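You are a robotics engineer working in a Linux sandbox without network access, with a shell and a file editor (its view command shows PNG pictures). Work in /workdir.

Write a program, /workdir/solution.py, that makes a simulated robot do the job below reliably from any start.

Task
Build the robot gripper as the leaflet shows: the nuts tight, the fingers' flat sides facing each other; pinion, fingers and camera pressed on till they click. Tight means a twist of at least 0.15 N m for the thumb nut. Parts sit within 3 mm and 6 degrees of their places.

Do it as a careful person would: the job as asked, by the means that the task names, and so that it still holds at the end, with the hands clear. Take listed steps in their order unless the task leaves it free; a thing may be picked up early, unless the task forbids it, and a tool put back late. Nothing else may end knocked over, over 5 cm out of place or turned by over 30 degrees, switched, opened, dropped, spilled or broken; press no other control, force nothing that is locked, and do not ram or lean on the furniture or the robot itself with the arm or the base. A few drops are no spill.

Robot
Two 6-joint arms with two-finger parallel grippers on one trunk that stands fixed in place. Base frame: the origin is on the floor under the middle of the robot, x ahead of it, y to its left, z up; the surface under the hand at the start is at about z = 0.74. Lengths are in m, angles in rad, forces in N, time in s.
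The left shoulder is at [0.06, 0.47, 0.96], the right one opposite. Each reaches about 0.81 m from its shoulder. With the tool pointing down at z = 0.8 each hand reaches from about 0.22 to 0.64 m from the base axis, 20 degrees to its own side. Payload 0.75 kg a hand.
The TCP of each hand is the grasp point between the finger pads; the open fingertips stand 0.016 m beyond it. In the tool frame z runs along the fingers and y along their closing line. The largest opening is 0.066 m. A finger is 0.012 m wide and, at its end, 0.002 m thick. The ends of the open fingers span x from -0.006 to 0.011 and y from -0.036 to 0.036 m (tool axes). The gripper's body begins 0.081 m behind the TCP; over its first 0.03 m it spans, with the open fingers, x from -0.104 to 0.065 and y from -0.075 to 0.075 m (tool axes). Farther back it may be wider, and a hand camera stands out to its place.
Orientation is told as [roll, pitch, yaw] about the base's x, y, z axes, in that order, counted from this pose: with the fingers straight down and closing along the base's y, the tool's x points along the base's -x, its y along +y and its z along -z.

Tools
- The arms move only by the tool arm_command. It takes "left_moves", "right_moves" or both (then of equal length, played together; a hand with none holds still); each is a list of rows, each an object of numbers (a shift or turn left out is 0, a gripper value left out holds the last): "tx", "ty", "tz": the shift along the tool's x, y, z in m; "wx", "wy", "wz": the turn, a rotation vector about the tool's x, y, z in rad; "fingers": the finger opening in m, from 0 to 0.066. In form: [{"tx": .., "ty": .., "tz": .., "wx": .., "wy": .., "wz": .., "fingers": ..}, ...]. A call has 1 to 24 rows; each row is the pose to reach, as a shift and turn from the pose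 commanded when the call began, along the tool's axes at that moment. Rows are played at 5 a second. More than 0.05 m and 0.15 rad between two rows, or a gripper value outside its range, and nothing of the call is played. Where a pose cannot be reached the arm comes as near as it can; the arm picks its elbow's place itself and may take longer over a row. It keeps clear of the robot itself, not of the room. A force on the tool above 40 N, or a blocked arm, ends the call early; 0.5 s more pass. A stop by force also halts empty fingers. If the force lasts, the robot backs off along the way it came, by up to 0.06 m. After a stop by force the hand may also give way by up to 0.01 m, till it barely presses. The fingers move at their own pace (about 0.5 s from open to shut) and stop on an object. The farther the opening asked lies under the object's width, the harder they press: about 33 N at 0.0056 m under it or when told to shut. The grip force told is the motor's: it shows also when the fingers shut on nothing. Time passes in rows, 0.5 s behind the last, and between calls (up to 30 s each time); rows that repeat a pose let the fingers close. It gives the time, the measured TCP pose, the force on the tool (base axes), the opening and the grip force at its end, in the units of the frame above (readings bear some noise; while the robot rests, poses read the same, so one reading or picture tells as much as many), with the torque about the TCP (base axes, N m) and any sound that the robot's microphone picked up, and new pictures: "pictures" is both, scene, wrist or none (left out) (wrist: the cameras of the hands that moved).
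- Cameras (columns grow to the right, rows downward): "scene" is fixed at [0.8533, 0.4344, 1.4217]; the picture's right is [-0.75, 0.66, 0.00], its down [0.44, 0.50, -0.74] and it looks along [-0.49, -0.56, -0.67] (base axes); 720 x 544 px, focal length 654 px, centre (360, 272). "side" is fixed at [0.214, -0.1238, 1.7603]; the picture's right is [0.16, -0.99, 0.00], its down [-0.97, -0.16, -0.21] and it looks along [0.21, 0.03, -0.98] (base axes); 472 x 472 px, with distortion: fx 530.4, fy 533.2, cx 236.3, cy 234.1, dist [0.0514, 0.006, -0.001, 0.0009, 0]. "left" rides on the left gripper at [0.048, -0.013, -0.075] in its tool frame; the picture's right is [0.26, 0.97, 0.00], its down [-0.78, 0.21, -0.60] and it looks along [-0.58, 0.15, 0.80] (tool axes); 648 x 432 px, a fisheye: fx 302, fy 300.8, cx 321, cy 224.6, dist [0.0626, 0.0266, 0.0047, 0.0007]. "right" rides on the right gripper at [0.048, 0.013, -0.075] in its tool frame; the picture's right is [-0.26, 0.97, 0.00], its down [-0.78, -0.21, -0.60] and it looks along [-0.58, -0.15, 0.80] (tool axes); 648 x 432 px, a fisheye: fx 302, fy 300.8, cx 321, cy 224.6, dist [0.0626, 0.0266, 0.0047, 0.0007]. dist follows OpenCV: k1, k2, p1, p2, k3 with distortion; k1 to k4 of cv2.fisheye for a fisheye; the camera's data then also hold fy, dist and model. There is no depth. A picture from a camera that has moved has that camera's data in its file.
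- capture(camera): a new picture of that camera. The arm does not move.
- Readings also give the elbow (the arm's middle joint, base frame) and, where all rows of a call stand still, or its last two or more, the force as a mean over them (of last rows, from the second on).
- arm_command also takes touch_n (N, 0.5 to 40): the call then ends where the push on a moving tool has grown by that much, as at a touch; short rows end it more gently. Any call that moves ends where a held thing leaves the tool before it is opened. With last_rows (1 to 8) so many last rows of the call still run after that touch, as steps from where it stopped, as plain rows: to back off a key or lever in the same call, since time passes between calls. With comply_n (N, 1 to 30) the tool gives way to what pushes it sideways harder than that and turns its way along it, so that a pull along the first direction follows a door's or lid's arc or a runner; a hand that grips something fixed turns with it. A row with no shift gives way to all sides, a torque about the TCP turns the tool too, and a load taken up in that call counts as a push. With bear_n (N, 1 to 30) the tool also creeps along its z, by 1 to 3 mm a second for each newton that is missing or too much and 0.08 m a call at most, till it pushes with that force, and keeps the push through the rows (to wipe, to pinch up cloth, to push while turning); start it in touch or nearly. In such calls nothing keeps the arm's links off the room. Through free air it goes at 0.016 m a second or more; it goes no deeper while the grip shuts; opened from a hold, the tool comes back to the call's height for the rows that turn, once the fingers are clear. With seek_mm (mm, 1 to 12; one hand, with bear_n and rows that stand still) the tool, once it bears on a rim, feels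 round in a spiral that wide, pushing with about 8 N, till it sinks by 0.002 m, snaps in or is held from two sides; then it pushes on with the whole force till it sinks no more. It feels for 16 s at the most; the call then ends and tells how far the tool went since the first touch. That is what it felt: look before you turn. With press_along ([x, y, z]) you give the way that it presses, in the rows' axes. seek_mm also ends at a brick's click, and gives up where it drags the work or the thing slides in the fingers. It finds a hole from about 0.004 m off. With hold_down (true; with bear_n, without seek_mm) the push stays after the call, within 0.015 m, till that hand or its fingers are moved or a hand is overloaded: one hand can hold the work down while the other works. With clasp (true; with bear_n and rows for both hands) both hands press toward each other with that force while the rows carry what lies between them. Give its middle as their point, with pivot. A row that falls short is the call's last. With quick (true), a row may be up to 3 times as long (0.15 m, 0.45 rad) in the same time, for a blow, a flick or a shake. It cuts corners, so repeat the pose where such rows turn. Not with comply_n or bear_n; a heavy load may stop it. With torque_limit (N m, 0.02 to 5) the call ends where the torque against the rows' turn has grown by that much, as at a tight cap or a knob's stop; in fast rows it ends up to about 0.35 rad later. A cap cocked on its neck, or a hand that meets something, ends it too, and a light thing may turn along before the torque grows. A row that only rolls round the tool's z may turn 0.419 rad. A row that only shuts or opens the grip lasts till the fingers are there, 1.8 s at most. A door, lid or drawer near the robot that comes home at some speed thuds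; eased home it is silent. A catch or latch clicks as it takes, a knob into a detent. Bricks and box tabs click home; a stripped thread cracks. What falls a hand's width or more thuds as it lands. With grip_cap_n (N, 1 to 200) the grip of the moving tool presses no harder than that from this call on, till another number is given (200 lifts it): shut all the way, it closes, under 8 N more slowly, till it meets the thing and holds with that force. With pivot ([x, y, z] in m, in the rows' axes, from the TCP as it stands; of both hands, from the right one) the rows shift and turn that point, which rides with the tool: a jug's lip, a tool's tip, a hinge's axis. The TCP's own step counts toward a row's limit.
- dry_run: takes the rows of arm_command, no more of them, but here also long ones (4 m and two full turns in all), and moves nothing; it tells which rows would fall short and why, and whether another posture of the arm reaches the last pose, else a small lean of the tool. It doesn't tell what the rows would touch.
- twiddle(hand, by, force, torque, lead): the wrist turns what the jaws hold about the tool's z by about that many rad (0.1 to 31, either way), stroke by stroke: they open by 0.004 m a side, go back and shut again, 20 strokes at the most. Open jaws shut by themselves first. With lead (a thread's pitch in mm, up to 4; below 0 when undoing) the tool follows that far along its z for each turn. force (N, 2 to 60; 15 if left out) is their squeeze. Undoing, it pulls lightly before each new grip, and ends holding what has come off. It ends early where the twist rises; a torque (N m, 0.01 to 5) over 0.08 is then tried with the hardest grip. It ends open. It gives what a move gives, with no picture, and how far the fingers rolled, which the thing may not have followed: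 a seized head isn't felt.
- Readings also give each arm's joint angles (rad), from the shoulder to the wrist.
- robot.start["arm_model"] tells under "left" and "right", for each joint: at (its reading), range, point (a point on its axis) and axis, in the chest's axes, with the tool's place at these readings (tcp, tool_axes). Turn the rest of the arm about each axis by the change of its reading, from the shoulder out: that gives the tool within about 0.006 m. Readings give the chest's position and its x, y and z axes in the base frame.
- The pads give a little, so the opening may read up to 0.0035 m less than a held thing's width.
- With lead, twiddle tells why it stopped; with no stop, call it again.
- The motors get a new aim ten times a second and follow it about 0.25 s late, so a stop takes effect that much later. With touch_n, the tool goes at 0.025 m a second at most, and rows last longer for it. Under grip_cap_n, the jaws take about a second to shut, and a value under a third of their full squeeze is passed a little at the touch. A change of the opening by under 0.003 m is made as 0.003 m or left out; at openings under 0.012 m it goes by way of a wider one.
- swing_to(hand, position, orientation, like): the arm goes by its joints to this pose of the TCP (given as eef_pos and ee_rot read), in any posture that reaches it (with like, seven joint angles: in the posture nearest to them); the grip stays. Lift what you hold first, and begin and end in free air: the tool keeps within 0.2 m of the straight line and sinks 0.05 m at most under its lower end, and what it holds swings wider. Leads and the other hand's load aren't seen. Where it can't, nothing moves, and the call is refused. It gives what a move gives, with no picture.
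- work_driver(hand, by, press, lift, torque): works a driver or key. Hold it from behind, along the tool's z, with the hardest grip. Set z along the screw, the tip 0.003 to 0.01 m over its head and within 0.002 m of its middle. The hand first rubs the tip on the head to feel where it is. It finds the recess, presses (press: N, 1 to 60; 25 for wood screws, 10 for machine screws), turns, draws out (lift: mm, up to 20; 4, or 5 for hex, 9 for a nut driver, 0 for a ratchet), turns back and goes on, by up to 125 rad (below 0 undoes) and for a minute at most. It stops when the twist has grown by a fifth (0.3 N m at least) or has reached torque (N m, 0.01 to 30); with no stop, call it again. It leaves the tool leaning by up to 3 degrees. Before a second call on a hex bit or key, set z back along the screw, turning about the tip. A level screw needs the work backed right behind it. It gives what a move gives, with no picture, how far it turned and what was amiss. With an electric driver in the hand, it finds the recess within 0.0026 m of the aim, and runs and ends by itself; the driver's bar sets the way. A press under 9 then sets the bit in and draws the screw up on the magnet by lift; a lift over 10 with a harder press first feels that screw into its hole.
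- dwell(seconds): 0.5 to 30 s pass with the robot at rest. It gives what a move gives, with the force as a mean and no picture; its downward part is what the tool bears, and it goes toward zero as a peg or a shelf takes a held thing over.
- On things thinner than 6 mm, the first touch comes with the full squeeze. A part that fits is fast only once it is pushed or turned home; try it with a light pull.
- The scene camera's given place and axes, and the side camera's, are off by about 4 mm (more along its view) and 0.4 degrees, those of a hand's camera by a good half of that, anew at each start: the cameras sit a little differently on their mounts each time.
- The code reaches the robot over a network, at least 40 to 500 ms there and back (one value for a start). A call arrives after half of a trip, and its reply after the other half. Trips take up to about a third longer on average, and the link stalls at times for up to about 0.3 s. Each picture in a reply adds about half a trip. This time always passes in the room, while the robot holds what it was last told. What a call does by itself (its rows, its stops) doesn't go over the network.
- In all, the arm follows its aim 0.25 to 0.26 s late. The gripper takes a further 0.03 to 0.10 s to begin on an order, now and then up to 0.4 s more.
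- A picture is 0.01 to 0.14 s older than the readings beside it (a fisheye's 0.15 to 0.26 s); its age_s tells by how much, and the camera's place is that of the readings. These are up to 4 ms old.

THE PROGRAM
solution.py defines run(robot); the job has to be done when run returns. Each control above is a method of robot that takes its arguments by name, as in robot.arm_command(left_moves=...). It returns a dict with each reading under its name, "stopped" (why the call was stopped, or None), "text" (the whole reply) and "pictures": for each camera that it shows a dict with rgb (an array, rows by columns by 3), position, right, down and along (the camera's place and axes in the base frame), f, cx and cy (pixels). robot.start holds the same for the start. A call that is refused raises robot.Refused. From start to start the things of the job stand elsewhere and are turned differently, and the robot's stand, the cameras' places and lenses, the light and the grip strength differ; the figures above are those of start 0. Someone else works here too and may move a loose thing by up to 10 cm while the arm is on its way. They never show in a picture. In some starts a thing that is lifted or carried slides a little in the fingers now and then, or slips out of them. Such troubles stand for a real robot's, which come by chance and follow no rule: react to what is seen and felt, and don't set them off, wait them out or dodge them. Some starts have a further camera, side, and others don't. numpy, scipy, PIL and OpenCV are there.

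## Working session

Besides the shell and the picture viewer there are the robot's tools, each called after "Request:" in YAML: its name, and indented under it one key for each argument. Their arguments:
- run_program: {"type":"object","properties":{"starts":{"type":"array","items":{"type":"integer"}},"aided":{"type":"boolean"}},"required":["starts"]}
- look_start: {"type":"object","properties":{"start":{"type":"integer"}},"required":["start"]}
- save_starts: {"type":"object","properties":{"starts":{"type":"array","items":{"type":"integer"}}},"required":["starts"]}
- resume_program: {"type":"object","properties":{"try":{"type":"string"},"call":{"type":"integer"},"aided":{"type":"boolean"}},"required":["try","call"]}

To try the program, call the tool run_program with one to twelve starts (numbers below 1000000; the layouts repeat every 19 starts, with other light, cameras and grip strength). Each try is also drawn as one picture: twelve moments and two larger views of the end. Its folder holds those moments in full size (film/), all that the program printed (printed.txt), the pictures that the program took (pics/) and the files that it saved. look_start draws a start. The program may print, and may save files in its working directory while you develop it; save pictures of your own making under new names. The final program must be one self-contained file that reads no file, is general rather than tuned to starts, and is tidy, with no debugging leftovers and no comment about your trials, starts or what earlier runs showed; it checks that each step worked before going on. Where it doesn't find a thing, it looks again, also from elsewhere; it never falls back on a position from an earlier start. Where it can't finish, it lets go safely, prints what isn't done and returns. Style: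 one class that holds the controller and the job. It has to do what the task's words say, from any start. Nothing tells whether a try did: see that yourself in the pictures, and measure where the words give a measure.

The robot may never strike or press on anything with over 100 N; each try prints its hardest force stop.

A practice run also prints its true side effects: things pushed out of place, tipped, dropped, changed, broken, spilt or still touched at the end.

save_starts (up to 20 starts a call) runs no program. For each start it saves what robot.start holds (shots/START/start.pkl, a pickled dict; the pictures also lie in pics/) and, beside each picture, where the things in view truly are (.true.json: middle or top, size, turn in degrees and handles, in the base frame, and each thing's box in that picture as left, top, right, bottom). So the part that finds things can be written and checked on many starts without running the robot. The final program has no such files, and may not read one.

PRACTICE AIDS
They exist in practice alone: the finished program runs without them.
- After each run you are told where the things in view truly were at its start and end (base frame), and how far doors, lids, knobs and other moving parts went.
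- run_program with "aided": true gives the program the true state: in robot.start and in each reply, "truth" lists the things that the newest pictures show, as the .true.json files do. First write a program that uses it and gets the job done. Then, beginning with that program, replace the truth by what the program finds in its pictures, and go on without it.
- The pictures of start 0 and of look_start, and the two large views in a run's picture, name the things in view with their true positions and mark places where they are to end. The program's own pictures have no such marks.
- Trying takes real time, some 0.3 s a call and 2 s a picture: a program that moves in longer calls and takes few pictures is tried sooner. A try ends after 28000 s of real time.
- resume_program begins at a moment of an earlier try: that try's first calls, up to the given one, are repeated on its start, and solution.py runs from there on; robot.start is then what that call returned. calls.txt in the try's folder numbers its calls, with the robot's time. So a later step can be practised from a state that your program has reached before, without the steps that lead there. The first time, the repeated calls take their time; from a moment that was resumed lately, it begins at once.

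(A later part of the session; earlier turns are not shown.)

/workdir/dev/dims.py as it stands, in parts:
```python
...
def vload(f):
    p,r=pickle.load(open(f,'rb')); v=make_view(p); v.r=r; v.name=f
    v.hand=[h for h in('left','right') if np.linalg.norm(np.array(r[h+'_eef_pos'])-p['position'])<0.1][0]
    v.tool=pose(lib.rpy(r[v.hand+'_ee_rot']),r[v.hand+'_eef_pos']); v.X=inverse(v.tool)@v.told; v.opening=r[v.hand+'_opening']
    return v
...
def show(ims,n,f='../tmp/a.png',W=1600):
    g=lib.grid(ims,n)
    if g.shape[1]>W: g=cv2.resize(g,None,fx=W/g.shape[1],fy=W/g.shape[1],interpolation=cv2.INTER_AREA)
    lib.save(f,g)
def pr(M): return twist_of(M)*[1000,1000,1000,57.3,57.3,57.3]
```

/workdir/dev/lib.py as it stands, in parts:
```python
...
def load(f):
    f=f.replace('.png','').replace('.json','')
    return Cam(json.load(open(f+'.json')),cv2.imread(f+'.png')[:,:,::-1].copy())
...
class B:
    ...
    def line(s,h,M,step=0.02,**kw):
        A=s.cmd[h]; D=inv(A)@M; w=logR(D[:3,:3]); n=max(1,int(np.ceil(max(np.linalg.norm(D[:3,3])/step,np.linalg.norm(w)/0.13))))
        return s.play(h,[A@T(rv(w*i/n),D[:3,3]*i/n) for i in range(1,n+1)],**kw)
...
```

```bash
cd /workdir; cat dev/geo.py; cat dev/parts.py
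```

```text
from types import SimpleNamespace as Rec
import cv2
import numpy as np
from scipy.spatial.transform import Rotation

MM = 0.001
UP = np.array([0.0, 0.0, 1.0])


# ---------------------------------------------------------------- rigid motions

def unit(v):
    v = np.asarray(v, float)
    return v / (np.linalg.norm(v, axis=-1, keepdims=True) + 1e-12)


def turn(w):
    """Rotation matrix of a rotation vector."""
    return cv2.Rodrigues(np.array(w, float))[0]


def turn_vector(R):
    return Rotation.from_matrix(R).as_rotvec()


def angle_of(R):
    return float(np.arccos(np.clip((np.trace(R[:3, :3]) - 1) / 2, -1, 1)))


def rot_x(a):
    return turn([a, 0, 0])


def rot_y(a):
    return turn([0, a, 0])


def rot_z(a):
    return turn([0, 0, a])


def pose(R=None, p=None):
    M = np.eye(4)
    if R is not None:
        M[:3, :3] = R
    if p is not None:
        M[:3, 3] = p
    return M


def shift(p):
    return pose(None, p)


def inverse(M):
    return pose(M[:3, :3].T, -M[:3, :3].T @ M[:3, 3])


def move(M, points):
    return np.asarray(points) @ M[:3, :3].T + M[:3, 3]


def twist(x):
    """Pose of a six-vector: shift, then rotation vector."""
    return pose(turn(x[3:6]), x[:3])


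def twist_of(M):
    return np.r_[M[:3, 3], turn_vector(M[:3, :3])]


# ---------------------------------------------------------------- cameras

def lens_of(picture):
    return Rec(f=np.array([picture['f'], picture.get('fy', picture['f'])]),
               c=np.array([picture['cx'], picture['cy']]),
               k=np.array(picture.get('dist', np.zeros(5)), float),
               fisheye=picture.get('model') == 'fisheye')


def place_of(picture):
    u, _, vt = np.linalg.svd(np.array([picture['right'], picture['down'], picture['along']], float).T)
    return pose(u @ vt, picture['position'])


def project(lens, points):
    """Pixels of points given in the camera's axes."""
    x, y, z, k = points[..., 0], points[..., 1], points[..., 2], lens.k
    if lens.fisheye:
        r = np.hypot(x, y) + 1e-12
        t = np.arctan2(r, z)
        s = t * t
        g = t * (1 + s * (k[0] + s * (k[1] + s * (k[2] + s * k[3])))) / r
        return np.stack([x * g, y * g], -1) * lens.f + lens.c
    z = np.maximum(z, 1e-3)
    x, y = x / z, y / z
    s = x * x + y * y
    g = 1 + s * (k[0] + s * (k[1] + s * k[4]))
    return np.stack([x * g + 2 * k[2] * x * y + k[3] * (s + 2 * x * x),
                     y * g + k[2] * (s + 2 * y * y) + 2 * k[3] * x * y], -1) * lens.f + lens.c


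def rays(lens, pixels):
    """Unit rays, in the camera's axes, through pixels."""
    q, k = (np.asarray(pixels, float) - lens.c) / lens.f, lens.k
    if lens.fisheye:
        d = np.linalg.norm(q, axis=-1) + 1e-12
        t = d.copy()
        for _ in range(6):
            s = t * t
            t = t - ((t * (1 + s * (k[0] + s * (k[1] + s * (k[2] + s * k[3])))) - d)
                     / (1 + s * (3 * k[0] + s * (5 * k[1] + s * (7 * k[2] + s * 9 * k[3])))))
        return np.concatenate([q * (np.sin(t) / d)[..., None], np.cos(t)[..., None]], -1)
    v = np.concatenate([q, np.ones(q.shape[:-1] + (1,))], -1)
    for _ in range(6):
        v[..., :2] += q - (project(lens, v) - lens.c) / lens.f
    return unit(v)


def pixel_jacobian(lens, points):
    """Pixels, and their derivatives by the points (n, 2, 3)."""
    px = project(lens, points)
    return px, np.stack([(project(lens, points + 1e-6 * e) - px) * 1e6 for e in np.eye(3)], -1)


def sample(image, px):
    """Bilinear samples of an image at an (n, m, 2) array of pixels."""
    return cv2.remap(image, px.astype(np.float32), None, cv2.INTER_LINEAR, borderMode=cv2.BORDER_REPLICATE)


# ---------------------------------------------------------------- shapes (given in mm, kept in m)

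def outline(x0, x1, y0, y1, z, r=0.0):
    """A rectangle at height z, with corners rounded by r."""
    corners = [(x1 - r, y1 - r), (x0 + r, y1 - r), (x0 + r, y0 + r), (x1 - r, y0 + r)]
    arc = np.linspace(0, np.pi / 2, 5) if r else [0.0]
    return np.array([(x + r * np.cos(a + i * np.pi / 2), y + r * np.sin(a + i * np.pi / 2), z)
                     for i, (x, y) in enumerate(corners) for a in arc])


def circle(x, y, z, r, n=24):
    a = np.arange(n) * 2 * np.pi / n
    r = r * 2 / (1 + np.cos(np.pi / n))
    return np.stack([x + r * np.cos(a), y + r * np.sin(a), np.full(n, float(z))], -1)


def block(x0, x1, y0, y1, z0, z1, r=0.0):
    return outline(x0, x1, y0, y1, z0, r), outline(x0, x1, y0, y1, z1, r)


def rod(x, y, r, z0, z1, r1=None):
    return circle(x, y, z0, r), circle(x, y, z1, r if r1 is None else r1)


def frame(outer, inner, z0, z1):
    """Four walls between two rectangles (x0, x1, y0, y1)."""
    (a, b, c, d), (e, f, g, h) = outer, inner
    return [block(a, e, c, d, z0, z1), block(f, b, c, d, z0, z1),
            block(a, b, c, g, z0, z1), block(a, b, h, d, z0, z1)]


def depth_in(shape, points):
    """How far points lie inside a shape; outside, minus a lower bound of their distance."""
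    h = points @ shape.normals.T - shape.offsets
    return -np.maximum.reduceat(h, shape.starts, axis=-1).min(-1)


def make_shape(solids, rings=(), step=1.0):
    """A body of convex solids (bottom and top polygon each), with points along all its edges.

    rings are rims of holes: (polygon, sign of the z normal of the face they lie in)."""
    vertices, normals, offsets, starts, edges = [], [], [], [], []
    for low, high in solids:
        n, first = len(low), len(vertices)
        vertices += [*low, *high]
        side = unit(np.cross(np.roll(low, -1, 0) - low + np.roll(high, -1, 0) - high,
                             high - low + np.roll(high - low, -1, 0)))
        starts.append(len(normals))
        normals += [*side, -UP, UP]
        offsets += [*(side * low).sum(1), -low[0, 2], high[0, 2]]
        for i in range(n):
            j = (i + 1) % n
            edges += [(first + i, first + j, side[i], -UP, 0), (first + n + i, first + n + j, side[i], UP, 0),
                      (first + i, first + n + i, side[i], side[i - 1], int(side[i] @ side[i - 1] > 0.9))]
    for ring, sign in rings:
        n, first = len(ring), len(vertices)
        vertices += [*ring]
        edges += [(first + i, first + (i + 1) % n, sign * UP, sign * UP, 2) for i in range(n)]
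    V = np.array(vertices) * MM
    shape = Rec(solids=[np.vstack(s) * MM for s in solids], normals=np.array(normals),
                offsets=np.array(offsets) * MM, starts=np.array(starts))
    shape.corners = np.vstack(shape.solids)
    low, high = shape.corners.min(0), shape.corners.max(0)
    shape.middle, shape.radius = (low + high) / 2, np.linalg.norm(high - low) / 2
    a, b, n1, n2, kind = (np.array(column) for column in zip(*edges))
    count = np.maximum(1, np.round(np.linalg.norm(V[b] - V[a], axis=1) / (step * MM))).astype(int)
    edge = np.repeat(np.arange(len(a)), count)
    along = np.concatenate([(np.arange(c) + 0.5) / c for c in count])[:, None]
    a, b, n1, n2, kind = a[edge], b[edge], n1[edge], n2[edge], kind[edge]
    P = V[a] * (1 - along) + V[b] * along
    inside = sum(depth_in(shape, P + 0.05 * MM * (i * n1 + j * n2)) > 0 for i in (-1, 1) for j in (-1, 1))
    keep = (kind == 2) | np.where(kind == 1, depth_in(shape, P + 0.05 * MM * (n1 + n2)) < 0, inside % 2 == 1)
    keep[np.setdiff1d(np.flatnonzero(keep), np.flatnonzero(keep)[
        np.unique(np.round(P[keep] / (0.3 * step * MM)), axis=0, return_index=True)[1]])] = False
    shape.points, shape.tangents = P[keep], unit(V[b] - V[a])[keep]
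    shape.n1, shape.n2, shape.kind, shape.edge = n1[keep], n2[keep], kind[keep], edge[keep]
    shape.convex = (inside == 1)[keep] | (shape.kind == 1)
    shape.a, shape.b, shape.along = a[keep], b[keep], along[keep]
    return shape


def blocked(shape, eye, points, skin=0.15 * MM):
    """Which points the shape hides from the eye (all in the shape's axes)."""
    d = points - eye
    out = np.zeros(len(points), bool)
    to_middle = shape.middle - eye
    near = np.linalg.norm(np.cross(unit(d), to_middle), axis=1) < shape.radius + abs(skin)
    if near.any():
        slope = (d[near] @ shape.normals.T).astype(np.float32)
        slope[np.abs(slope) < 1e-9] = 1e-9
        t = (shape.offsets - skin - shape.normals @ eye).astype(np.float32) / slope
        enter = np.maximum.reduceat(np.where(slope < 0, t, np.float32(0)), shape.starts, axis=1)
        leave = np.minimum.reduceat(np.where(slope > 0, t, np.float32(1)), shape.starts, axis=1)
        out[near] = (enter < leave).any(1)
    return out


def seen_edges(view, shape, M, covers=()):
    """Indices of the edge points of a shape, at M in the camera's axes, that the view shows.

    covers are (shape, pose in the camera's axes, margin) of what may stand in front."""
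    eye = inverse(M)[:3, 3]
    d = unit(eye - shape.points)
    f1, f2 = (d * shape.n1).sum(1), (d * shape.n2).sum(1)
    facing = np.where(shape.kind == 1, f1 * f2 < 0, np.maximum(f1, f2) > 0.03)
    i = np.flatnonzero(facing | ~shape.convex & (shape.kind == 0))
    P = move(M, shape.points[i])
    px = project(view.lens, P)
    h, w = view.image.shape[:2]
    i = i[(P[:, 2] > 0.01) & (px > 4).all(1) & (px < (w - 5, h - 5)).all(1) & (np.hypot(*(px - view.lens.c).T) < 350)]
    i = i[~blocked(shape, eye, shape.points[i])]
    for other, N, margin in covers:
        back = inverse(N)
        i = i[~blocked(other, back[:3, 3], move(back @ M, shape.points[i]), -margin)]
    return i


def edge_lines(view, shape, M, i):
    """Pixels of edge points, the edges' normals there, and how a twist of the shape moves them along these."""
    R = M[:3, :3]
    px, J = pixel_jacobian(view.lens, move(M, shape.points[i]))
    t = unit(np.einsum('nij,nj->ni', J, shape.tangents[i] @ R.T))
    normal = np.stack([-t[:, 1], t[:, 0]], -1)
    by_shift = np.einsum('ni,nij->nj', normal, J) @ R
    return px, normal, np.hstack([by_shift, np.cross(shape.points[i], by_shift)])


def edge_profiles(view, px, normal, edge, reach):
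    """Strength of the picture's edges along each normal, in half pixels out to the reach."""
    s = np.arange(-reach - 1, reach + 1.01, 0.5)
    colours = sample(view.image, px[:, None] + normal[:, None] * s[None, :, None])
    slope = colours[:, 2:] - colours[:, :-2]
    total, count = slope.copy(), np.ones(len(px))
    for k in (1, 2):
        same = edge[k:] == edge[:-k]
        total[k:][same] += slope[:-k][same]
        total[:-k][same] += slope[k:][same]
        count[k:] += same
        count[:-k] += same
    return s[1:-1], np.sqrt((total ** 2).sum(-1)) / count[:, None]


def edge_offsets(view, px, normal, edge, sigma):
    """For each point the offset of the picture's best edge along its normal, and a weight."""
    s, g = edge_profiles(view, px, normal, edge, np.ceil(2.5 * sigma))
    left, mid, right = g[:, :-2], g[:, 1:-1], g[:, 2:]
    strength = mid ** 2 / (mid ** 2 + view.faint ** 2)
    merit = np.where((mid >= left) & (mid > right), strength * np.exp(-0.5 * (s[1:-1] / sigma) ** 2), 0)
    rows, best = np.arange(len(px)), merit.argmax(1)
    a, b, c = left[rows, best], mid[rows, best], right[rows, best]
    offset = s[1:-1][best] + 0.25 * np.clip((c - a) / np.maximum(2 * b - a - c, 1e-6), -1, 1)
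    return offset, np.where(merit[rows, best] > 0, strength[rows, best], 0)


def make_view(picture):
    rgb = np.asarray(picture['rgb'])
    image = cv2.GaussianBlur(rgb.astype(np.float32), (0, 0), 0.7)
    return Rec(rgb=rgb, image=image, lens=lens_of(picture), told=place_of(picture), faint=6.0)
from geo import *
STUDS = [(x, y) for x in (22.5, -22.5) for y in (62, -62)]


def kit_shapes():
    base = [block(-30, 30, -74, 74, 0, 6, 4), block(-62, -29, -16, 16, 0, 6)]
    base += frame((-15.4, 15.4, -36.9, 14.9), (-12.4, 12.4, -33.9, 11.9), 6, 18)
    base += frame((-57.1, -40.8, -10.2, 10.2), (-53.2, -44.7, -6.25, 6.25), 6, 20)
    for x, y in STUDS:
        a, b = np.sign([x, y])
        base += [rod(x, y, 6, 6, 42), rod(x, y, 2.9, 42, 67.4), rod(x, y, 2.9, 67.4, 68.4, 2),
                 block(*sorted([a * 30.4, a * 38.4]), *sorted([b * 56.4, b * 74.4]), 0, 8),
                 block(*sorted([a * 12.4, a * 38.4]), *sorted([b * 74.4, b * 82.4]), 0, 8)]
    rim = outline(-30, 30, -74, 74, 0, 4)
    ends = [np.vstack([rim[:10], [[-30, 52, 0], [30, 52, 0]]]), np.vstack([rim[10:], [[30, -52, 0], [-30, -52, 0]]])]
    track = [block(-30, 30, -74, 74, 0, 4, 4), block(17.3, 30, -53, 53, 4, 15), block(-30, -17.3, -53, 53, 4, 15),
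             block(-9, 9, -53, 53, 4, 8)] + [(e + [0, 0, 4], e + [0, 0, 15]) for e in ends]
    return {
        'base': make_shape(base, step=1.5),
        'servo': make_shape([block(-11.9, 11.9, -22.4, 22.4, 0, 33.9, 1), rod(0, 11, 4, 33.9, 45), rod(0, 11, 2.9, 45, 50.6)],
                            [(circle(x, y, 34.2, 1.5, 12), 1) for x in (9, -9) for y in (19.5, -19.5)]),
        'track': make_shape(track, [(circle(x, y, 15, 3.4), 1) for x, y in STUDS] + [(circle(0, 0, 8, 5.3), 1)]
                            + [(circle(x, y, 0, 3.4), -1) for x, y in STUDS] + [(circle(0, 0, 0, 5.3), -1)], 1.5),
        'pinion': make_shape([rod(0, 0, 10.6, 0, 7.2), rod(0, 0, 6.5, 7.2, 16)], [(circle(0, 0, 0, 3.15), -1)]),
        'rack': make_shape([block(9.3, 17, 0, 62, 0, 10), block(-8, 9.3, 0, 20, 4, 10), block(-8, 8, 0, 20, 10, 18),
                            block(-3.8, 3.8, 5.2, 14.8, 18, 29)]),
        'keeper': make_shape([block(-7.5, 7.5, -74, 74, 0, 4, 3.5)],
                             [(circle(0, y, z, 3.4), s) for y in (62, -62) for z, s in ((4, 1), (0, -1))], 1.5),
        'nut': make_shape([rod(0, 0, 10.75, 4, 16), rod(0, 0, 6.5, 0, 4)],
                          [(circle(0, 0, 16, 3.1), 1), (circle(0, 0, 0, 3.1), -1)]),
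        'finger': make_shape([block(-8, 8, -9, 9, 0, 11), (outline(-8, 8, -9, 9, 11), outline(-8, 8, -9, -0.3, 48)),
                              block(-5.45, 5.45, -7.1, -2.2, 48, 65)], [(outline(-4, 4, -5, 5, 0), -1)]),
        'pad': make_shape([block(-9, 9, -6, 6, 0, 22)]),
        'camera': make_shape([block(-10.9, 10.9, -13, 13, 11.3, 34.7, 1.5), block(-4, 4, -6, 6, 0, 11.3), rod(0, 0, 7, 34.7, 43)],
                             [(circle(0, 0, 43, 4.7), 1)]),
    }
S=kit_shapes()
```

```bash
cd /workdir; cat dev/dims.py; cat dev/cal.py; cat dev/cal3.py; cat solution.py
```

```text
from geo import *
import pickle, lib
np.set_printoptions(precision=2,suppress=True,linewidth=200)
def vload(f):
    p,r=pickle.load(open(f,'rb')); v=make_view(p); v.r=r; v.name=f
    v.hand=[h for h in('left','right') if np.linalg.norm(np.array(r[h+'_eef_pos'])-p['position'])<0.1][0]
    v.tool=pose(lib.rpy(r[v.hand+'_ee_rot']),r[v.hand+'_eef_pos']); v.X=inverse(v.tool)@v.told; v.opening=r[v.hand+'_opening']
    return v
JAW=make_shape([(outline(-22,24,3,27,-42),outline(-2,11,-1.5,3,15)),(outline(-27,30,3,32,-80),outline(-22,30,3,30,-42))])
def jaws(v):
    return [(JAW,inverse(v.X)@pose(np.diag([1,s,1.]),[0,s*v.opening/2-0.002*(v.hand=='right'),0]),0.002) for s in(1,-1)]
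def verts(b):
    s,r=b[0],(b[1] if len(b)>1 else [])
    return np.vstack([np.vstack(x) for x in s]+[x[0] for x in r])*MM
def draw(v,shape,M,k=3,covers=None,g=0.7,pad=15,box=None):
    i=seen_edges(v,shape,M,jaws(v) if covers is None else covers); px=project(v.lens,move(M,shape.points[i]))
    a=np.maximum(px.min(0).astype(int)-pad,0); b=px.max(0).astype(int)+pad
    im=lib.up(v.rgb[a[1]:b[1],a[0]:b[0]],k,g)
    for p in (px-a+0.5)*k-0.5: cv2.circle(im,tuple(int(round(t*16)) for t in p),10,(0,255,0),-1,cv2.LINE_AA,4)
    return np.ascontiguousarray(im[::-1,::-1])
def fitdims(build,p,views,Ms,fixed=(),sigmas=(5,4,3,2,2,1.5,1.5,1,1,1),free_from=2,sd=1.0,ct=None):
    names=[n for n in p if n not in fixed]; p0=dict(p); p=dict(p); Ms=list(Ms)
    for it,sg in enumerate(sigmas):
        b=build(Rec(**p)); sh=make_shape(*b); V=verts(b)
        dV=[(verts(build(Rec(**{**p,n:p[n]+0.01})))-V)/0.01 for n in names]
        N=6*len(views)+len(names); H=np.zeros((N,N)); gr=np.zeros(N); rms=[]
        for k,(v,M) in enumerate(zip(views,Ms)):
            i=seen_edges(v,sh,M,jaws(v)+(ct(v,M) if ct else [])); px,n,J=edge_lines(v,sh,M,i); o,w=edge_offsets(v,px,n,sh.edge[i],sg)
            w=w/(1+(o/(0.6*sg))**2)
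            A=np.zeros((len(i),N)); A[:,6*k:6*k+6]=J
            for j,d in enumerate(dV): A[:,6*len(views)+j]=((d[sh.a[i]]*(1-sh.along[i])+d[sh.b[i]]*sh.along[i])*J[:,:3]).sum(1)
            H+=A.T@(A*w[:,None]); gr+=A.T@(w*o); rms.append(np.sqrt((w*o*o).sum()/w.sum()))
            H[6*k:6*k+6,6*k:6*k+6]+=np.diag([1/0.003**2]*3+[1/0.05**2]*3)
        for j,n in enumerate(names):
            q=6*len(views)+j; l=1/sd**2 if it>=free_from else 1e8; H[q,q]+=l; gr[q]+=l*(p0[n]-p[n])
        x=np.linalg.solve(H,gr)
        Ms=[M@twist(x[6*k:6*k+6]) for k,M in enumerate(Ms)]
        for j,n in enumerate(names): p[n]+=x[6*len(views)+j]
    s=np.sqrt(np.diag(np.linalg.inv(H)))[6*len(views):]
    print('rms',np.array(rms)); print(', '.join(f'{n}={p[n]:.2f}({e:.2f})' for n,e in zip(names,s)))
    return p,Ms,make_shape(*build(Rec(**p)))
def coarse(v,sh,M,R=25):
    i=seen_edges(v,sh,M,jaws(v)); px,n,J=edge_lines(v,sh,M,i)
    gx=cv2.Sobel(v.image,-1,1,0)/8; gy=cv2.Sobel(v.image,-1,0,1)/8
    best=None
    d=np.stack(np.meshgrid(np.arange(-R,R+1.),np.arange(-R,R+1.)),-1).reshape(-1,2)
    q=px[None]+d[:,None]
    g=np.linalg.norm(sample(gx,q)*n[None,:,0:1]+sample(gy,q)*n[None,:,1:2],axis=-1); s=(g/(g+8)).mean(1)
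    c=move(M,sh.middle); r=rays(v.lens,project(v.lens,c)+d[s.argmax()]); 
    return pose(turn(np.cross(unit(c),r)))@M
def show(ims,n,f='../tmp/a.png',W=1600):
    g=lib.grid(ims,n)
    if g.shape[1]>W: g=cv2.resize(g,None,fx=W/g.shape[1],fy=W/g.shape[1],interpolation=cv2.INTER_AREA)
    lib.save(f,g)
def pr(M): return twist_of(M)*[1000,1000,1000,57.3,57.3,57.3]
from dims import *
from parts import S
import glob,time
def fit(v,sh,M,sigmas=(8,6,4,3,2,1.5,1,1)):
    for sg in sigmas:
        i=seen_edges(v,sh,M,jaws(v)); px,n,J=edge_lines(v,sh,M,i); o,w=edge_offsets(v,px,n,sh.edge[i],sg)
        w2=w/(1+(o/(0.6*sg))**2)
        M=M@twist(np.linalg.solve(J.T@(J*w2[:,None])+np.diag([1/0.003**2]*3+[1/0.05**2]*3),J.T@(w2*o)))
    return M,(w*(abs(o)<0.7)).sum()/w.sum(),len(i)
if __name__=='__main__':
  out={}
  t=time.time()
  for s in (0,4,7,10):
    D=f'../runs/009_start{s}/'; Bp=np.load(D+'B.npy')
    for h in('right','left'):
        L=[]
        for f in sorted(glob.glob(D+h+'[0-9]*.pkl')):
            v=vload(f); M,q,n=fit(v,S['base'],coarse(v,S['base'],inverse(v.told)@shift(Bp),26))
            L.append(dict(tool=v.tool,X=v.X,cam=shift(Bp)@inverse(M),q=q,n=n,told=v.told,F=v.r[h+'_ft_force'],J=v.r[h+'_joint angles']))
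        out[s,h]=L; print(s,h,np.array([l['q'] for l in L]).round(1).tolist())
  pickle.dump(out,open('cal.pkl','wb')); print(time.time()-t)
from cal import *
from scipy.optimize import least_squares
out=pickle.load(open('cal.pkl','rb'))
def solve(h,L,extra=False):
    q=np.array([lib.ik(h,l['tool'],0.6059) for l in L]); X=L[0]['X']
    def e(x,k): return twist_of(inverse(lib.fk(h,q[k]+x[:6]))@shift(x[12:15])@L[k]['cam']@inverse(X@twist(x[6:12])))
    W=np.array([1e3]*3+[200]*3)
    r=least_squares(lambda x:np.r_[np.concatenate([e(x,k)*W for k in range(len(L))]),x[:6]/[.01,.01,.01,.05,.05,.05],x[6:9]/0.003,x[9:12]/0.004,x[12:15]/0.003],np.zeros(15),loss='soft_l1')
    return r.x,np.array([e(r.x,k) for k in range(len(L))]),q
s=4; D=f'../runs/009_start{s}/'; Bp=np.load(D+'B.npy')
for h in('right','left'):
    fs=sorted(glob.glob(D+h+'[0-9]*.pkl')); L=out[s,h]
    best=(0,)
    v=vload(fs[0])
    for a in np.arange(-0.2,0.21,0.04):
        r=fit(v,S['base'],coarse(v,S['base'],inverse(v.told)@pose(rot_z(a),Bp),36))
        if r[1]>best[0]: best=(r[1],r[0])
    L[0].update(q=best[0],cam=shift(Bp)@inverse(best[1]))
    for k,f in enumerate(fs):
        if k<4 or k%6==0: x,_,_=solve(h,[l for l in L if l['q']>0.7])
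        v=vload(f); cam=shift(-x[12:15])@lib.fk(h,lib.ik(h,v.tool,0.6059)+x[:6])@v.X@twist(x[6:12])
        M,q,n=fit(v,S['base'],coarse(v,S['base'],inverse(cam)@shift(Bp),15)); L[k].update(q=q,cam=shift(Bp)@inverse(M))
pickle.dump(out,open('cal.pkl','wb'))
for (s,h),L in out.items():
    L=[l for l in L if l['q']>0.7]; x,E,q=solve(h,L)
    print(s,h,len(L),'fit',E.std(0)*1e3,'max',abs(E).max(0)*1e3); print('   dq',x[:6]*1e3,'cam',x[6:12]*1e3,'B',x[12:]*1e3)
import sys; sys.path.insert(0,'/workdir/dev')
from lib import *
def run(robot):
    a=B(robot); rng=np.random.default_rng(0)
    f=[t['centre'] for t in robot.start['truth'] if t['name']=='finger']; f=max(f,key=lambda c:c[1])
    Bp=np.array([f[0]+0.03,f[1]+0.15,0.75]); np.save('B.npy',Bp)
    for h in ('right','left'):
        a.go(h,[0.33,0.35*(1 if h=='left' else -1),1.0],rpy([0,0,0]))
    for h in ('right','left'):
        sg=1 if h=='left' else -1
        a.go(h,[Bp[0]-0.1,0.3*sg,0.90],rpy([0,0,0]))
        for o in (0.05,0.035,0.02,0.066):
            a.play(h,[a.cmd[h]]*3,fingers=o); a.snap(h,f'{h}_open{int(o*1000)}')
        k=0
        while k<30:
            out=unit((Bp-SH(h))*[1,1,0]); az=np.arctan2(out[1],out[0])
            R=rv(np.r_[rng.uniform(-.5,.5,2),0])@rpy([0,0,az+rng.uniform(-2.2,2.2)])
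            d=unit(R@[rng.uniform(-.55,-.1),rng.uniform(-.25,.25),0.92])
            p=Bp+[0,0,0.02]-d*rng.uniform(0.18,0.27)-R@[0.048,-0.013*sg,-0.075]
            if p[2]<0.86 or ik(h,T(R,p),0.597) is None or (p+R@[-0.104,0,-0.08])[0]>Bp[0]+0.17 or abs(ik(h,T(R,p))[5])>2.8: continue
            for j in range(2):
                a.go(h,p+[0,0,0.03],R) if j==0 else a.goq(h,ik(h,T(R,p))+rng.choice([-1,1],6)*[.04,.03,.04,.08,.08,.1])
                a.go(h,p,R); a.snap(h,f'{h}{k:02d}'); k+=1
        a.go(h,[0.33,0.35*sg,1.0],rpy([0,0,0]))
```

View /workdir/start0/pics/000_scene.png

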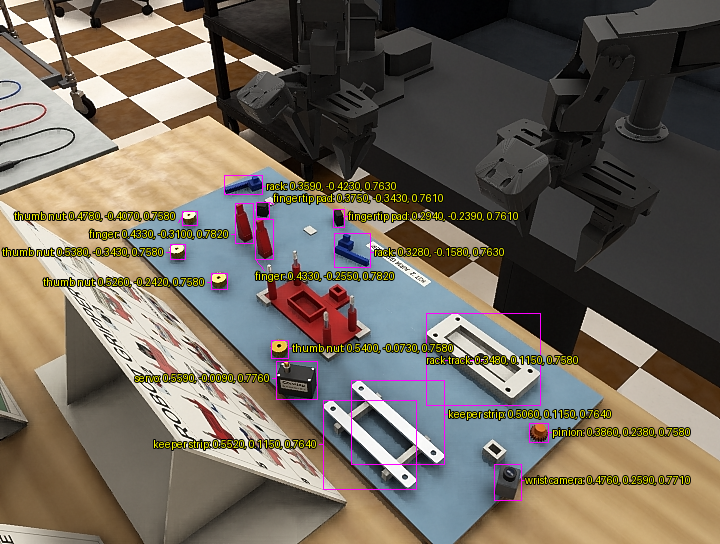

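```bash
cd /workdir; ls; ls tmp | head -100; ls runs/005_start0 runs/007_start0 runs/009_start0 | head -200; python3 -c "
import json,glob
for s in range(19):
    f=sorted(glob.glob(f'shots/{s}/pics/*.true.json'))
    T={}
    for g in f:
        d=json.load(open(g))
        L=d if isinstance(d,list) else d.get('things',d)
        for t in L: T[(t['name'],tuple(t['centre']))]=t
    print(s,'; '.join(f\"{k[0][:6]} {k[1][0]:.3f},{k[1][1]:.3f},{k[1][2]:.3f} y{t.get('yaw')} t{t.get('tilt','')}\" for k,t in sorted(T.items())))
" | head -8
```

```text
dev
pics
runs
shots
solution.py
start0
tmp
a.png
b.png
f4.txt
m0.png
m1.png
runs/005_start0:
base0.pkl
base1.pkl
base2.pkl
base3.pkl
calls.txt
cam0.pkl
cam1.pkl
cam2.pkl
film
film.png
finger0.pkl
finger1.pkl
finger2.pkl
finger3.pkl
keeper0.pkl
keeper1.pkl
keeper2.pkl
nut0.pkl
pad0.pkl
pad1.pkl
pad2.pkl
pad3.pkl
pics
pinion0.pkl
pinion1.pkl
pinion2.pkl
printed.txt
rack0.pkl
rack1.pkl
rack2.pkl
rack3.pkl
servo0.pkl
servo1.pkl
servo2.pkl
solution.py
track0.pkl
track1.pkl
track2.pkl

runs/007_start0:
calls.txt
film
film.png
fr.pkl
grip0.pkl
grip1.pkl
grip2.pkl
nut0.pkl
nut1.pkl
nut4.pkl
open0.pkl
open10.pkl
open20.pkl
open35.pkl
open50.pkl
open66.pkl
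pad0.pkl
pad1.pkl
pad4.pkl
pics
printed.txt
rack0.pkl
rack1.pkl
rack2.pkl
rack3.pkl
rack4.pkl
solution.py

runs/009_start0:
B.npy
calls.txt
film
film.png
left00.pkl
left01.pkl
left02.pkl
left03.pkl
left04.pkl
left05.pkl
left06.pkl
left07.pkl
left08.pkl
left09.pkl
left10.pkl
left11.pkl
left12.pkl
left13.pkl
left14.pkl
left15.pkl
left16.pkl
left17.pkl
left18.pkl
left19.pkl
left20.pkl
left21.pkl
left22.pkl
left23.pkl
left24.pkl
left25.pkl
left26.pkl
left27.pkl
left28.pkl
left29.pkl
left_open20.pkl
left_open35.pkl
left_open50.pkl
left_open66.pkl
pics
printed.txt
right00.pkl
right01.pkl
right02.pkl
right03.pkl
right04.pkl
right05.pkl
right06.pkl
right07.pkl
right08.pkl
right09.pkl
right10.pkl
right11.pkl
right12.pkl
right13.pkl
right14.pkl
right15.pkl
right16.pkl
right17.pkl
right18.pkl
right19.pkl
right20.pkl
right21.pkl
right22.pkl
right23.pkl
right24.pkl
right25.pkl
right26.pkl
right27.pkl
right28.pkl
right29.pkl
right_open20.pkl
right_open35.pkl
right_open50.pkl
right_open66.pkl
solution.py
0 finger 0.433,-0.310,0.782 y-90.0 t0; finger 0.433,-0.255,0.782 y-90.0 t0; finger 0.294,-0.239,0.761 y-22.0 t0; finger 0.375,-0.343,0.761 y-147.0 t0; keeper 0.506,0.115,0.764 y-90.0 t0; keeper 0.552,0.115,0.764 y-90.0 t0; pinion 0.386,0.238,0.758 y90.0 t0; rack 0.328,-0.158,0.763 y104.0 t11; rack 0.359,-0.423,0.763 y-11.0 t11; rack t 0.348,0.115,0.758 y-90.0 t0; servo 0.559,-0.009,0.776 y127.0 t0; thumb  0.478,-0.407,0.758 y142.0 t0; thumb  0.526,-0.242,0.758 y-81.0 t0; thumb  0.538,-0.343,0.758 y-116.0 t0; thumb  0.540,-0.073,0.758 y-53.0 t0; wrist  0.476,0.259,0.771 y28.0 t0
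1 finger 0.433,-0.210,0.782 y-90.0 t0; finger 0.433,-0.155,0.782 y-90.0 t0; finger 0.385,-0.290,0.761 y174.0 t0; finger 0.484,-0.101,0.761 y-32.0 t0; keeper 0.506,0.215,0.764 y-90.0 t0; keeper 0.552,0.215,0.764 y-90.0 t0; pinion 0.362,0.382,0.748 y-176.0 t102; rack 0.313,-0.333,0.763 y71.0 t11; rack 0.366,-0.229,0.763 y-174.0 t11; rack t 0.390,0.254,0.758 y120.0 t0; servo 0.569,0.023,0.776 y-12.0 t0; thumb  0.468,-0.373,0.748 y99.0 t0; thumb  0.507,-0.344,0.758 y103.0 t0; thumb  0.557,-0.075,0.758 y-79.0 t0; thumb  0.576,-0.174,0.758 y-94.0 t0; wrist  0.416,0.124,0.771 y-71.0 t0
2 finger 0.433,-0.310,0.782 y-90.0 t0; finger 0.433,-0.255,0.782 y-90.0 t0; finger 0.309,-0.353,0.761 y-86.0 t0; finger 0.594,-0.362,0.749 y86.0 t90; keeper 0.506,0.115,0.764 y-90.0 t0; keeper 0.552,0.115,0.764 y-90.0 t0; pinion 0.377,0.191,0.758 y111.0 t0; rack 0.355,-0.255,0.763 y104.0 t11; rack 0.585,-0.407,0.763 y-22.0 t11; rack t 0.325,-0.013,0.758 y81.0 t0; servo 0.552,-0.090,0.776 y-47.0 t0; thumb  0.354,-0.444,0.758 y-118.0 t0; thumb  0.450,-0.418,0.758 y49.0 t0; thumb  0.488,-0.346,0.758 y152.0 t0; thumb  0.497,-0.229,0.758 y-56.0 t0; wrist  0.491,0.229,0.771 y-134.0 t0
3 finger 0.433,-0.260,0.782 y-90.0 t0; finger 0.433,-0.205,0.782 y-90.0 t0; finger 0.376,-0.324,0.761 y41.0 t0; finger 0.558,-0.357,0.761 y-171.0 t0; keeper 0.506,0.165,0.764 y-90.0 t0; keeper 0.552,0.165,0.764 y-90.0 t0; pinion 0.500,0.284,0.758 y6.0 t0; rack 0.326,-0.254,0.763 y150.0 t11; rack 0.367,-0.158,0.763 y-1.0 t11; rack t 0.330,0.123,0.758 y-90.0 t0; servo 0.423,0.075,0.776 y177.0 t0; thumb  0.314,-0.399,0.758 y-112.0 t0; thumb  0.369,-0.101,0.758 y-106.0 t0; thumb  0.501,-0.162,0.758 y-11.0 t0; thumb  0.588,-0.210,0.751 y119.0 t51; wrist  0.461,0.197,0.771 y-116.0 t0
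4 finger 0.433,-0.110,0.782 y-90.0 t0; finger 0.433,-0.055,0.782 y-90.0 t0; finger 0.324,-0.160,0.761 y-101.0 t0; finger 0.533,0.075,0.761 y82.0 t0; keeper 0.506,0.315,0.764 y-90.0 t0; keeper 0.552,0.315,0.764 y-90.0 t0; pinion 0.520,0.422,0.758 y-47.0 t0; rack 0.324,0.080,0.763 y-128.0 t11; rack 0.373,-0.065,0.763 y100.0 t11; rack t 0.390,0.471,0.757 y75.0 t7; servo 0.566,0.211,0.776 y-162.0 t0; thumb  0.289,-0.090,0.758 y172.0 t0; thumb  0.416,0.000,0.758 y85.0 t0; thumb  0.470,-0.094,0.758 y-18.0 t0; thumb  0.476,-0.197,0.758 y18.0 t0; wrist  0.413,0.311,0.771 y138.0 t0
5 finger 0.433,-0.310,0.782 y-90.0 t0; finger 0.433,-0.255,0.782 y-90.0 t0; finger 0.344,-0.221,0.761 y-52.0 t0; finger 0.387,-0.360,0.761 y-72.0 t0; keeper 0.506,0.115,0.764 y-90.0 t0; keeper 0.552,0.115,0.764 y-90.0 t0; pinion 0.457,0.133,0.758 y-112.0 t0; rack 0.465,-0.352,0.763 y14.0 t11; rack 0.562,-0.385,0.763 y-75.0 t11; rack t 0.348,0.213,0.758 y-101.0 t0; servo 0.444,0.032,0.776 y-175.0 t0; thumb  0.321,-0.453,0.758 y-81.0 t0; thumb  0.373,-0.448,0.758 y-84.0 t0; thumb  0.525,-0.213,0.758 y46.0 t0; thumb  0.554,-0.109,0.758 y-105.0 t0; wrist  0.583,-0.039,0.761 y-86.0 t0
6 finger 0.483,-0.360,0.782 y-90.0 t0; finger 0.483,-0.305,0.782 y-90.0 t0; finger 0.496,-0.502,0.761 y178.0 t0; finger 0.615,-0.402,0.761 y-179.0 t0; keeper 0.556,0.065,0.764 y-90.0 t0; keeper 0.602,0.065,0.764 y-90.0 t0; pinion 0.396,-0.065,0.758 y19.0 t0; rack 0.415,-0.296,0.763 y131.0 t11; rack 0.559,-0.379,0.763 y84.0 t11; rack t 0.413,0.098,0.758 y-12.0 t0; servo 0.579,0.176,0.776 y-25.0 t0; thumb  0.377,-0.357,0.758 y143.0 t0; thumb  0.432,-0.370,0.758 y18.0 t0; thumb  0.480,-0.259,0.758 y56.0 t0; thumb  0.611,-0.265,0.758 y76.0 t0; wrist  0.433,-0.022,0.771 y124.0 t0
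7 finger 0.383,-0.360,0.782 y-90.0 t0; finger 0.383,-0.305,0.782 y-90.0 t0; finger 0.258,-0.329,0.761 y156.0 t0; finger 0.295,-0.396,0.761 y-94.0 t0; keeper 0.456,0.065,0.764 y-90.0 t0; keeper 0.502,0.065,0.764 y-90.0 t0; pinion 0.471,-0.058,0.758 y-67.0 t0; rack 0.418,-0.506,0.757 y125.0 t44; rack 0.559,-0.446,0.754 y-46.0 t34; rack t 0.298,0.065,0.758 y-90.0 t0; servo 0.310,-0.126,0.776 y-43.0 t0; thumb  0.303,-0.197,0.758 y-84.0 t0; thumb  0.344,-0.399,0.758 y-9.0 t0; thumb  0.475,-0.116,0.758 y40.0 t0; thumb  0.508,-0.191,0.758 y-15.0 t0; wrist  0.306,0.191,0.771 y28.0 t0Exception ignored on flushing sys.stdout:
BrokenPipeError: [Errno 32] Broken pipe
```

```bash
cd /workdir/dev; ls ../runs/003_start0 ../runs/004_start0 ../pics; cat lf.py; python3 -c "
from dims import *
ims=[lib.up(vload(f'../runs/005_start0/{n}.pkl').rgb,1,0.8)[::-1,::-1] for n in ('base0','base2','rack1','finger1','track1','keeper1')]
show(ims,2)
"
```

```text
../pics:

../runs/003_start0:
calls.txt
film
film.png
pics
printed.txt
solution.py

../runs/004_start0:
calls.txt
film
film.png
pics
printed.txt
solution.py
from dims import *
import glob
fs=sorted(glob.glob('../runs/004_start0/pics/*t.png'))[2:]
c=lib.load(fs[10])
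def px(X,Y): return [647-((X-1500+.5)/1.25-.5+130),431-((Y-378+.5)/1.25-.5+130)]
r=c.rc([px(1593,618),px(1801,571),px(1819,658),px(1583,693)]); r=r[:,:2]/r[:,2:]
K=8
dst=np.array([[-62,-22.5],[62,-22.5],[62,22.5],[-62,22.5]])*K+[80*K,40*K]
H=cv2.getPerspectiveTransform(dst.astype('f4'),r.astype('f4'))
g=np.stack(np.meshgrid(np.arange(160*K),np.arange(100*K)),-1).astype(float)
q=np.concatenate([g,np.ones(g.shape[:2]+(1,))],-1)@H.T; q/=q[...,2:]
im=cv2.remap(c.rgb,c.pc(q).astype('f4'),None,cv2.INTER_CUBIC); im=lib.up(im,1,0.7)
for x in range(-70,80,10): cv2.line(im,((80+x)*K,38*K),((80+x)*K,39*K),(0,255,0),1); cv2.putText(im,str(x),((80+x)*K-10,8*K),0,0.5,(0,160,0))
c=lib.load(fs[1]); im2=lib.up(c.rgb[::-1,::-1][190:340,250:440],4,0.7)
c=lib.load(fs[7]); 
show([im[:700],im2],2,W=2000)
```

View /workdir/tmp/a.png

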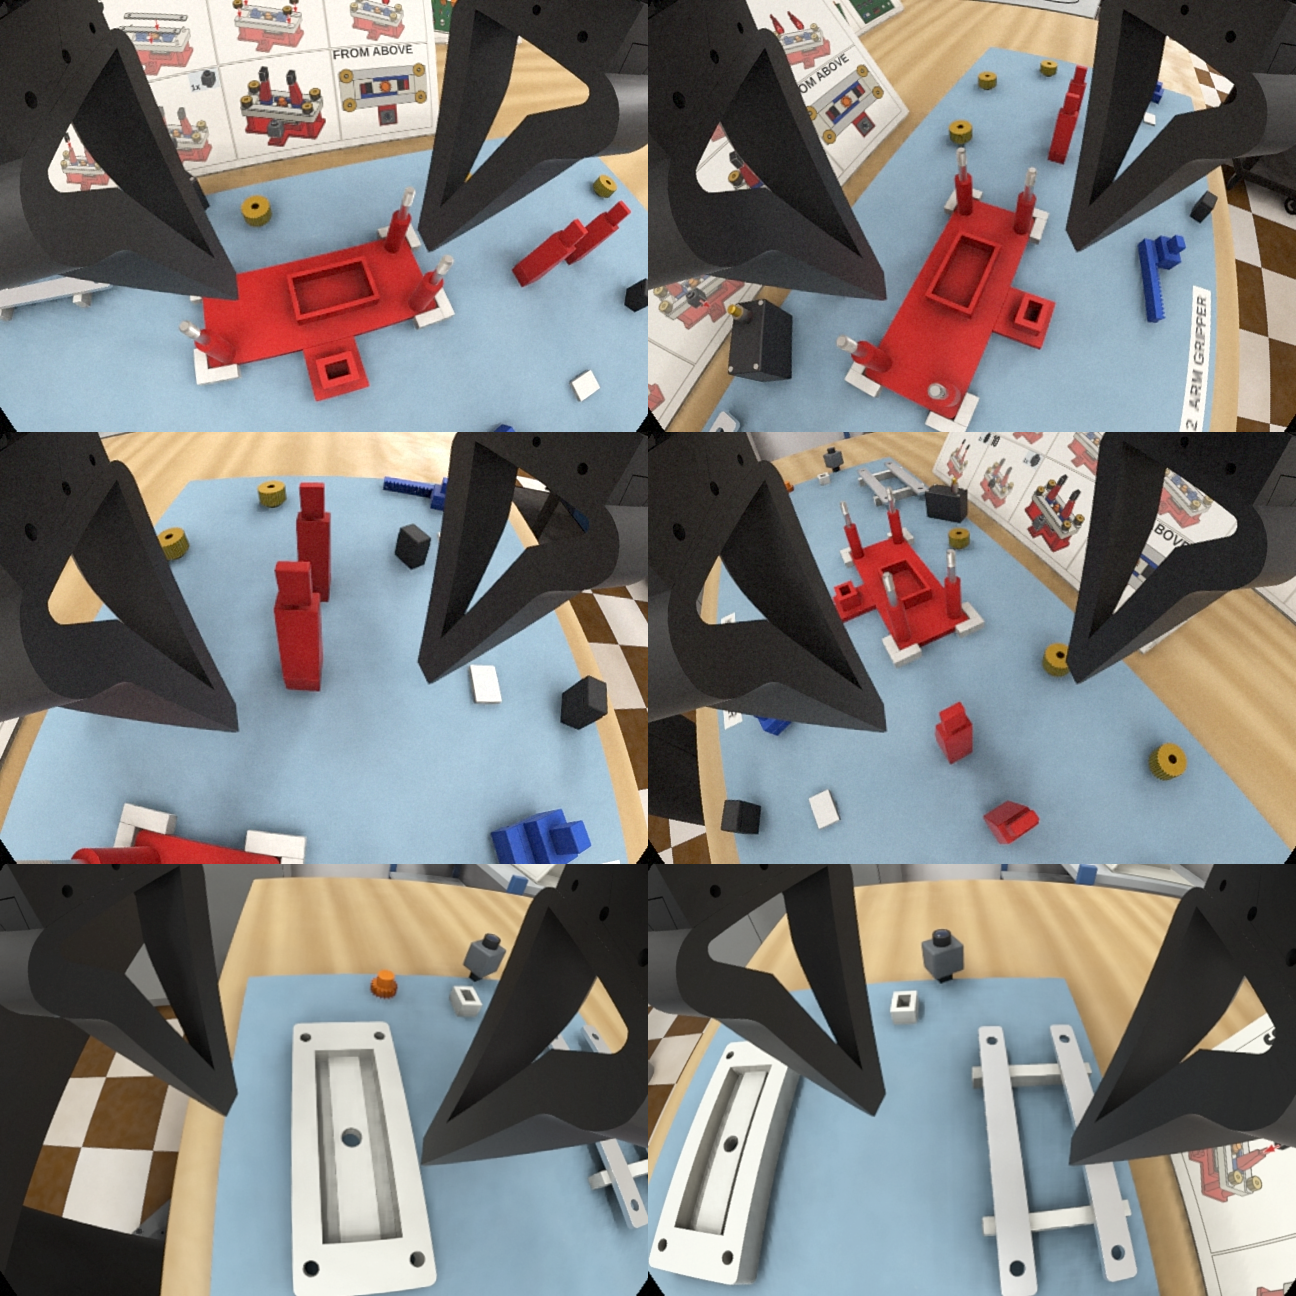

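```bash
cd /workdir/dev; python3 -c "
from dims import *
import glob
for s in (0,4,7,10):
  for f in sorted(glob.glob(f'../runs/009_start{s}/*_open*.pkl')):
    v=vload(f); print(f,v.opening,v.lens.f,v.lens.c,pr(v.X))
" | head -12; python3 -c "
from dims import *
ims=[]
for n in ('right_open66','right_open20'):
    v=vload(f'../runs/009_start10/{n}.pkl')
    im=lib.up(v.rgb[::-1,::-1][:330],2,0.5)
    for x in range(0,648,50): cv2.putText(im,str(x),(x*2,12),0,0.4,(255,255,0)); cv2.line(im,(x*2,0),(x*2,20),(255,255,0))
    for y in range(0,330,50): cv2.putText(im,str(y),(0,y*2),0,0.4,(255,255,0)); cv2.line(im,(0,y*2),(20,y*2),(255,255,0))
    ims.append(im)
show(ims,1)
"
```

```text
../runs/009_start0/left_open20.pkl 0.0201 [302.  300.8] [321.  224.6] [ 48.03 -11.87 -74.83 -31.17 -23.92  72.36]
../runs/009_start0/left_open35.pkl 0.035 [302.  300.8] [321.  224.6] [ 48.13 -11.87 -74.83 -31.18 -23.96  72.35]
../runs/009_start0/left_open50.pkl 0.0499 [302.  300.8] [321.  224.6] [ 48.13 -11.87 -74.83 -31.19 -24.01  72.34]
../runs/009_start0/left_open66.pkl 0.066 [302.  300.8] [321.  224.6] [ 47.88 -11.97 -74.53 -31.25 -23.98  72.35]
../runs/009_start0/right_open20.pkl 0.0201 [302.  300.8] [321.  224.6] [ 47.03  12.32 -74.4  -25.66 -33.38 100.75]
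../runs/009_start0/right_open35.pkl 0.035 [302.  300.8] [321.  224.6] [ 47.13  12.22 -74.3  -25.7  -33.42 100.74]
../runs/009_start0/right_open50.pkl 0.0499 [302.  300.8] [321.  224.6] [ 46.98  12.32 -74.39 -25.65 -33.38 100.72]
../runs/009_start0/right_open66.pkl 0.0657 [302.  300.8] [321.  224.6] [ 46.9   12.35 -74.41 -25.79 -33.33 100.68]
../runs/009_start4/left_open20.pkl 0.0201 [302.  300.8] [321.  224.6] [ 47.93 -11.9  -74.53 -31.15 -23.95  72.45]
../runs/009_start4/left_open35.pkl 0.035 [302.  300.8] [321.  224.6] [ 47.88 -11.75 -74.71 -31.12 -24.    72.5 ]
../runs/009_start4/left_open50.pkl 0.0499 [302.  300.8] [321.  224.6] [ 48.03 -11.9  -74.48 -31.19 -24.03  72.45]
../runs/009_start4/left_open66.pkl 0.0657 [302.  300.8] [321.  224.6] [ 47.83 -11.75 -74.56 -31.09 -24.02  72.45]
```

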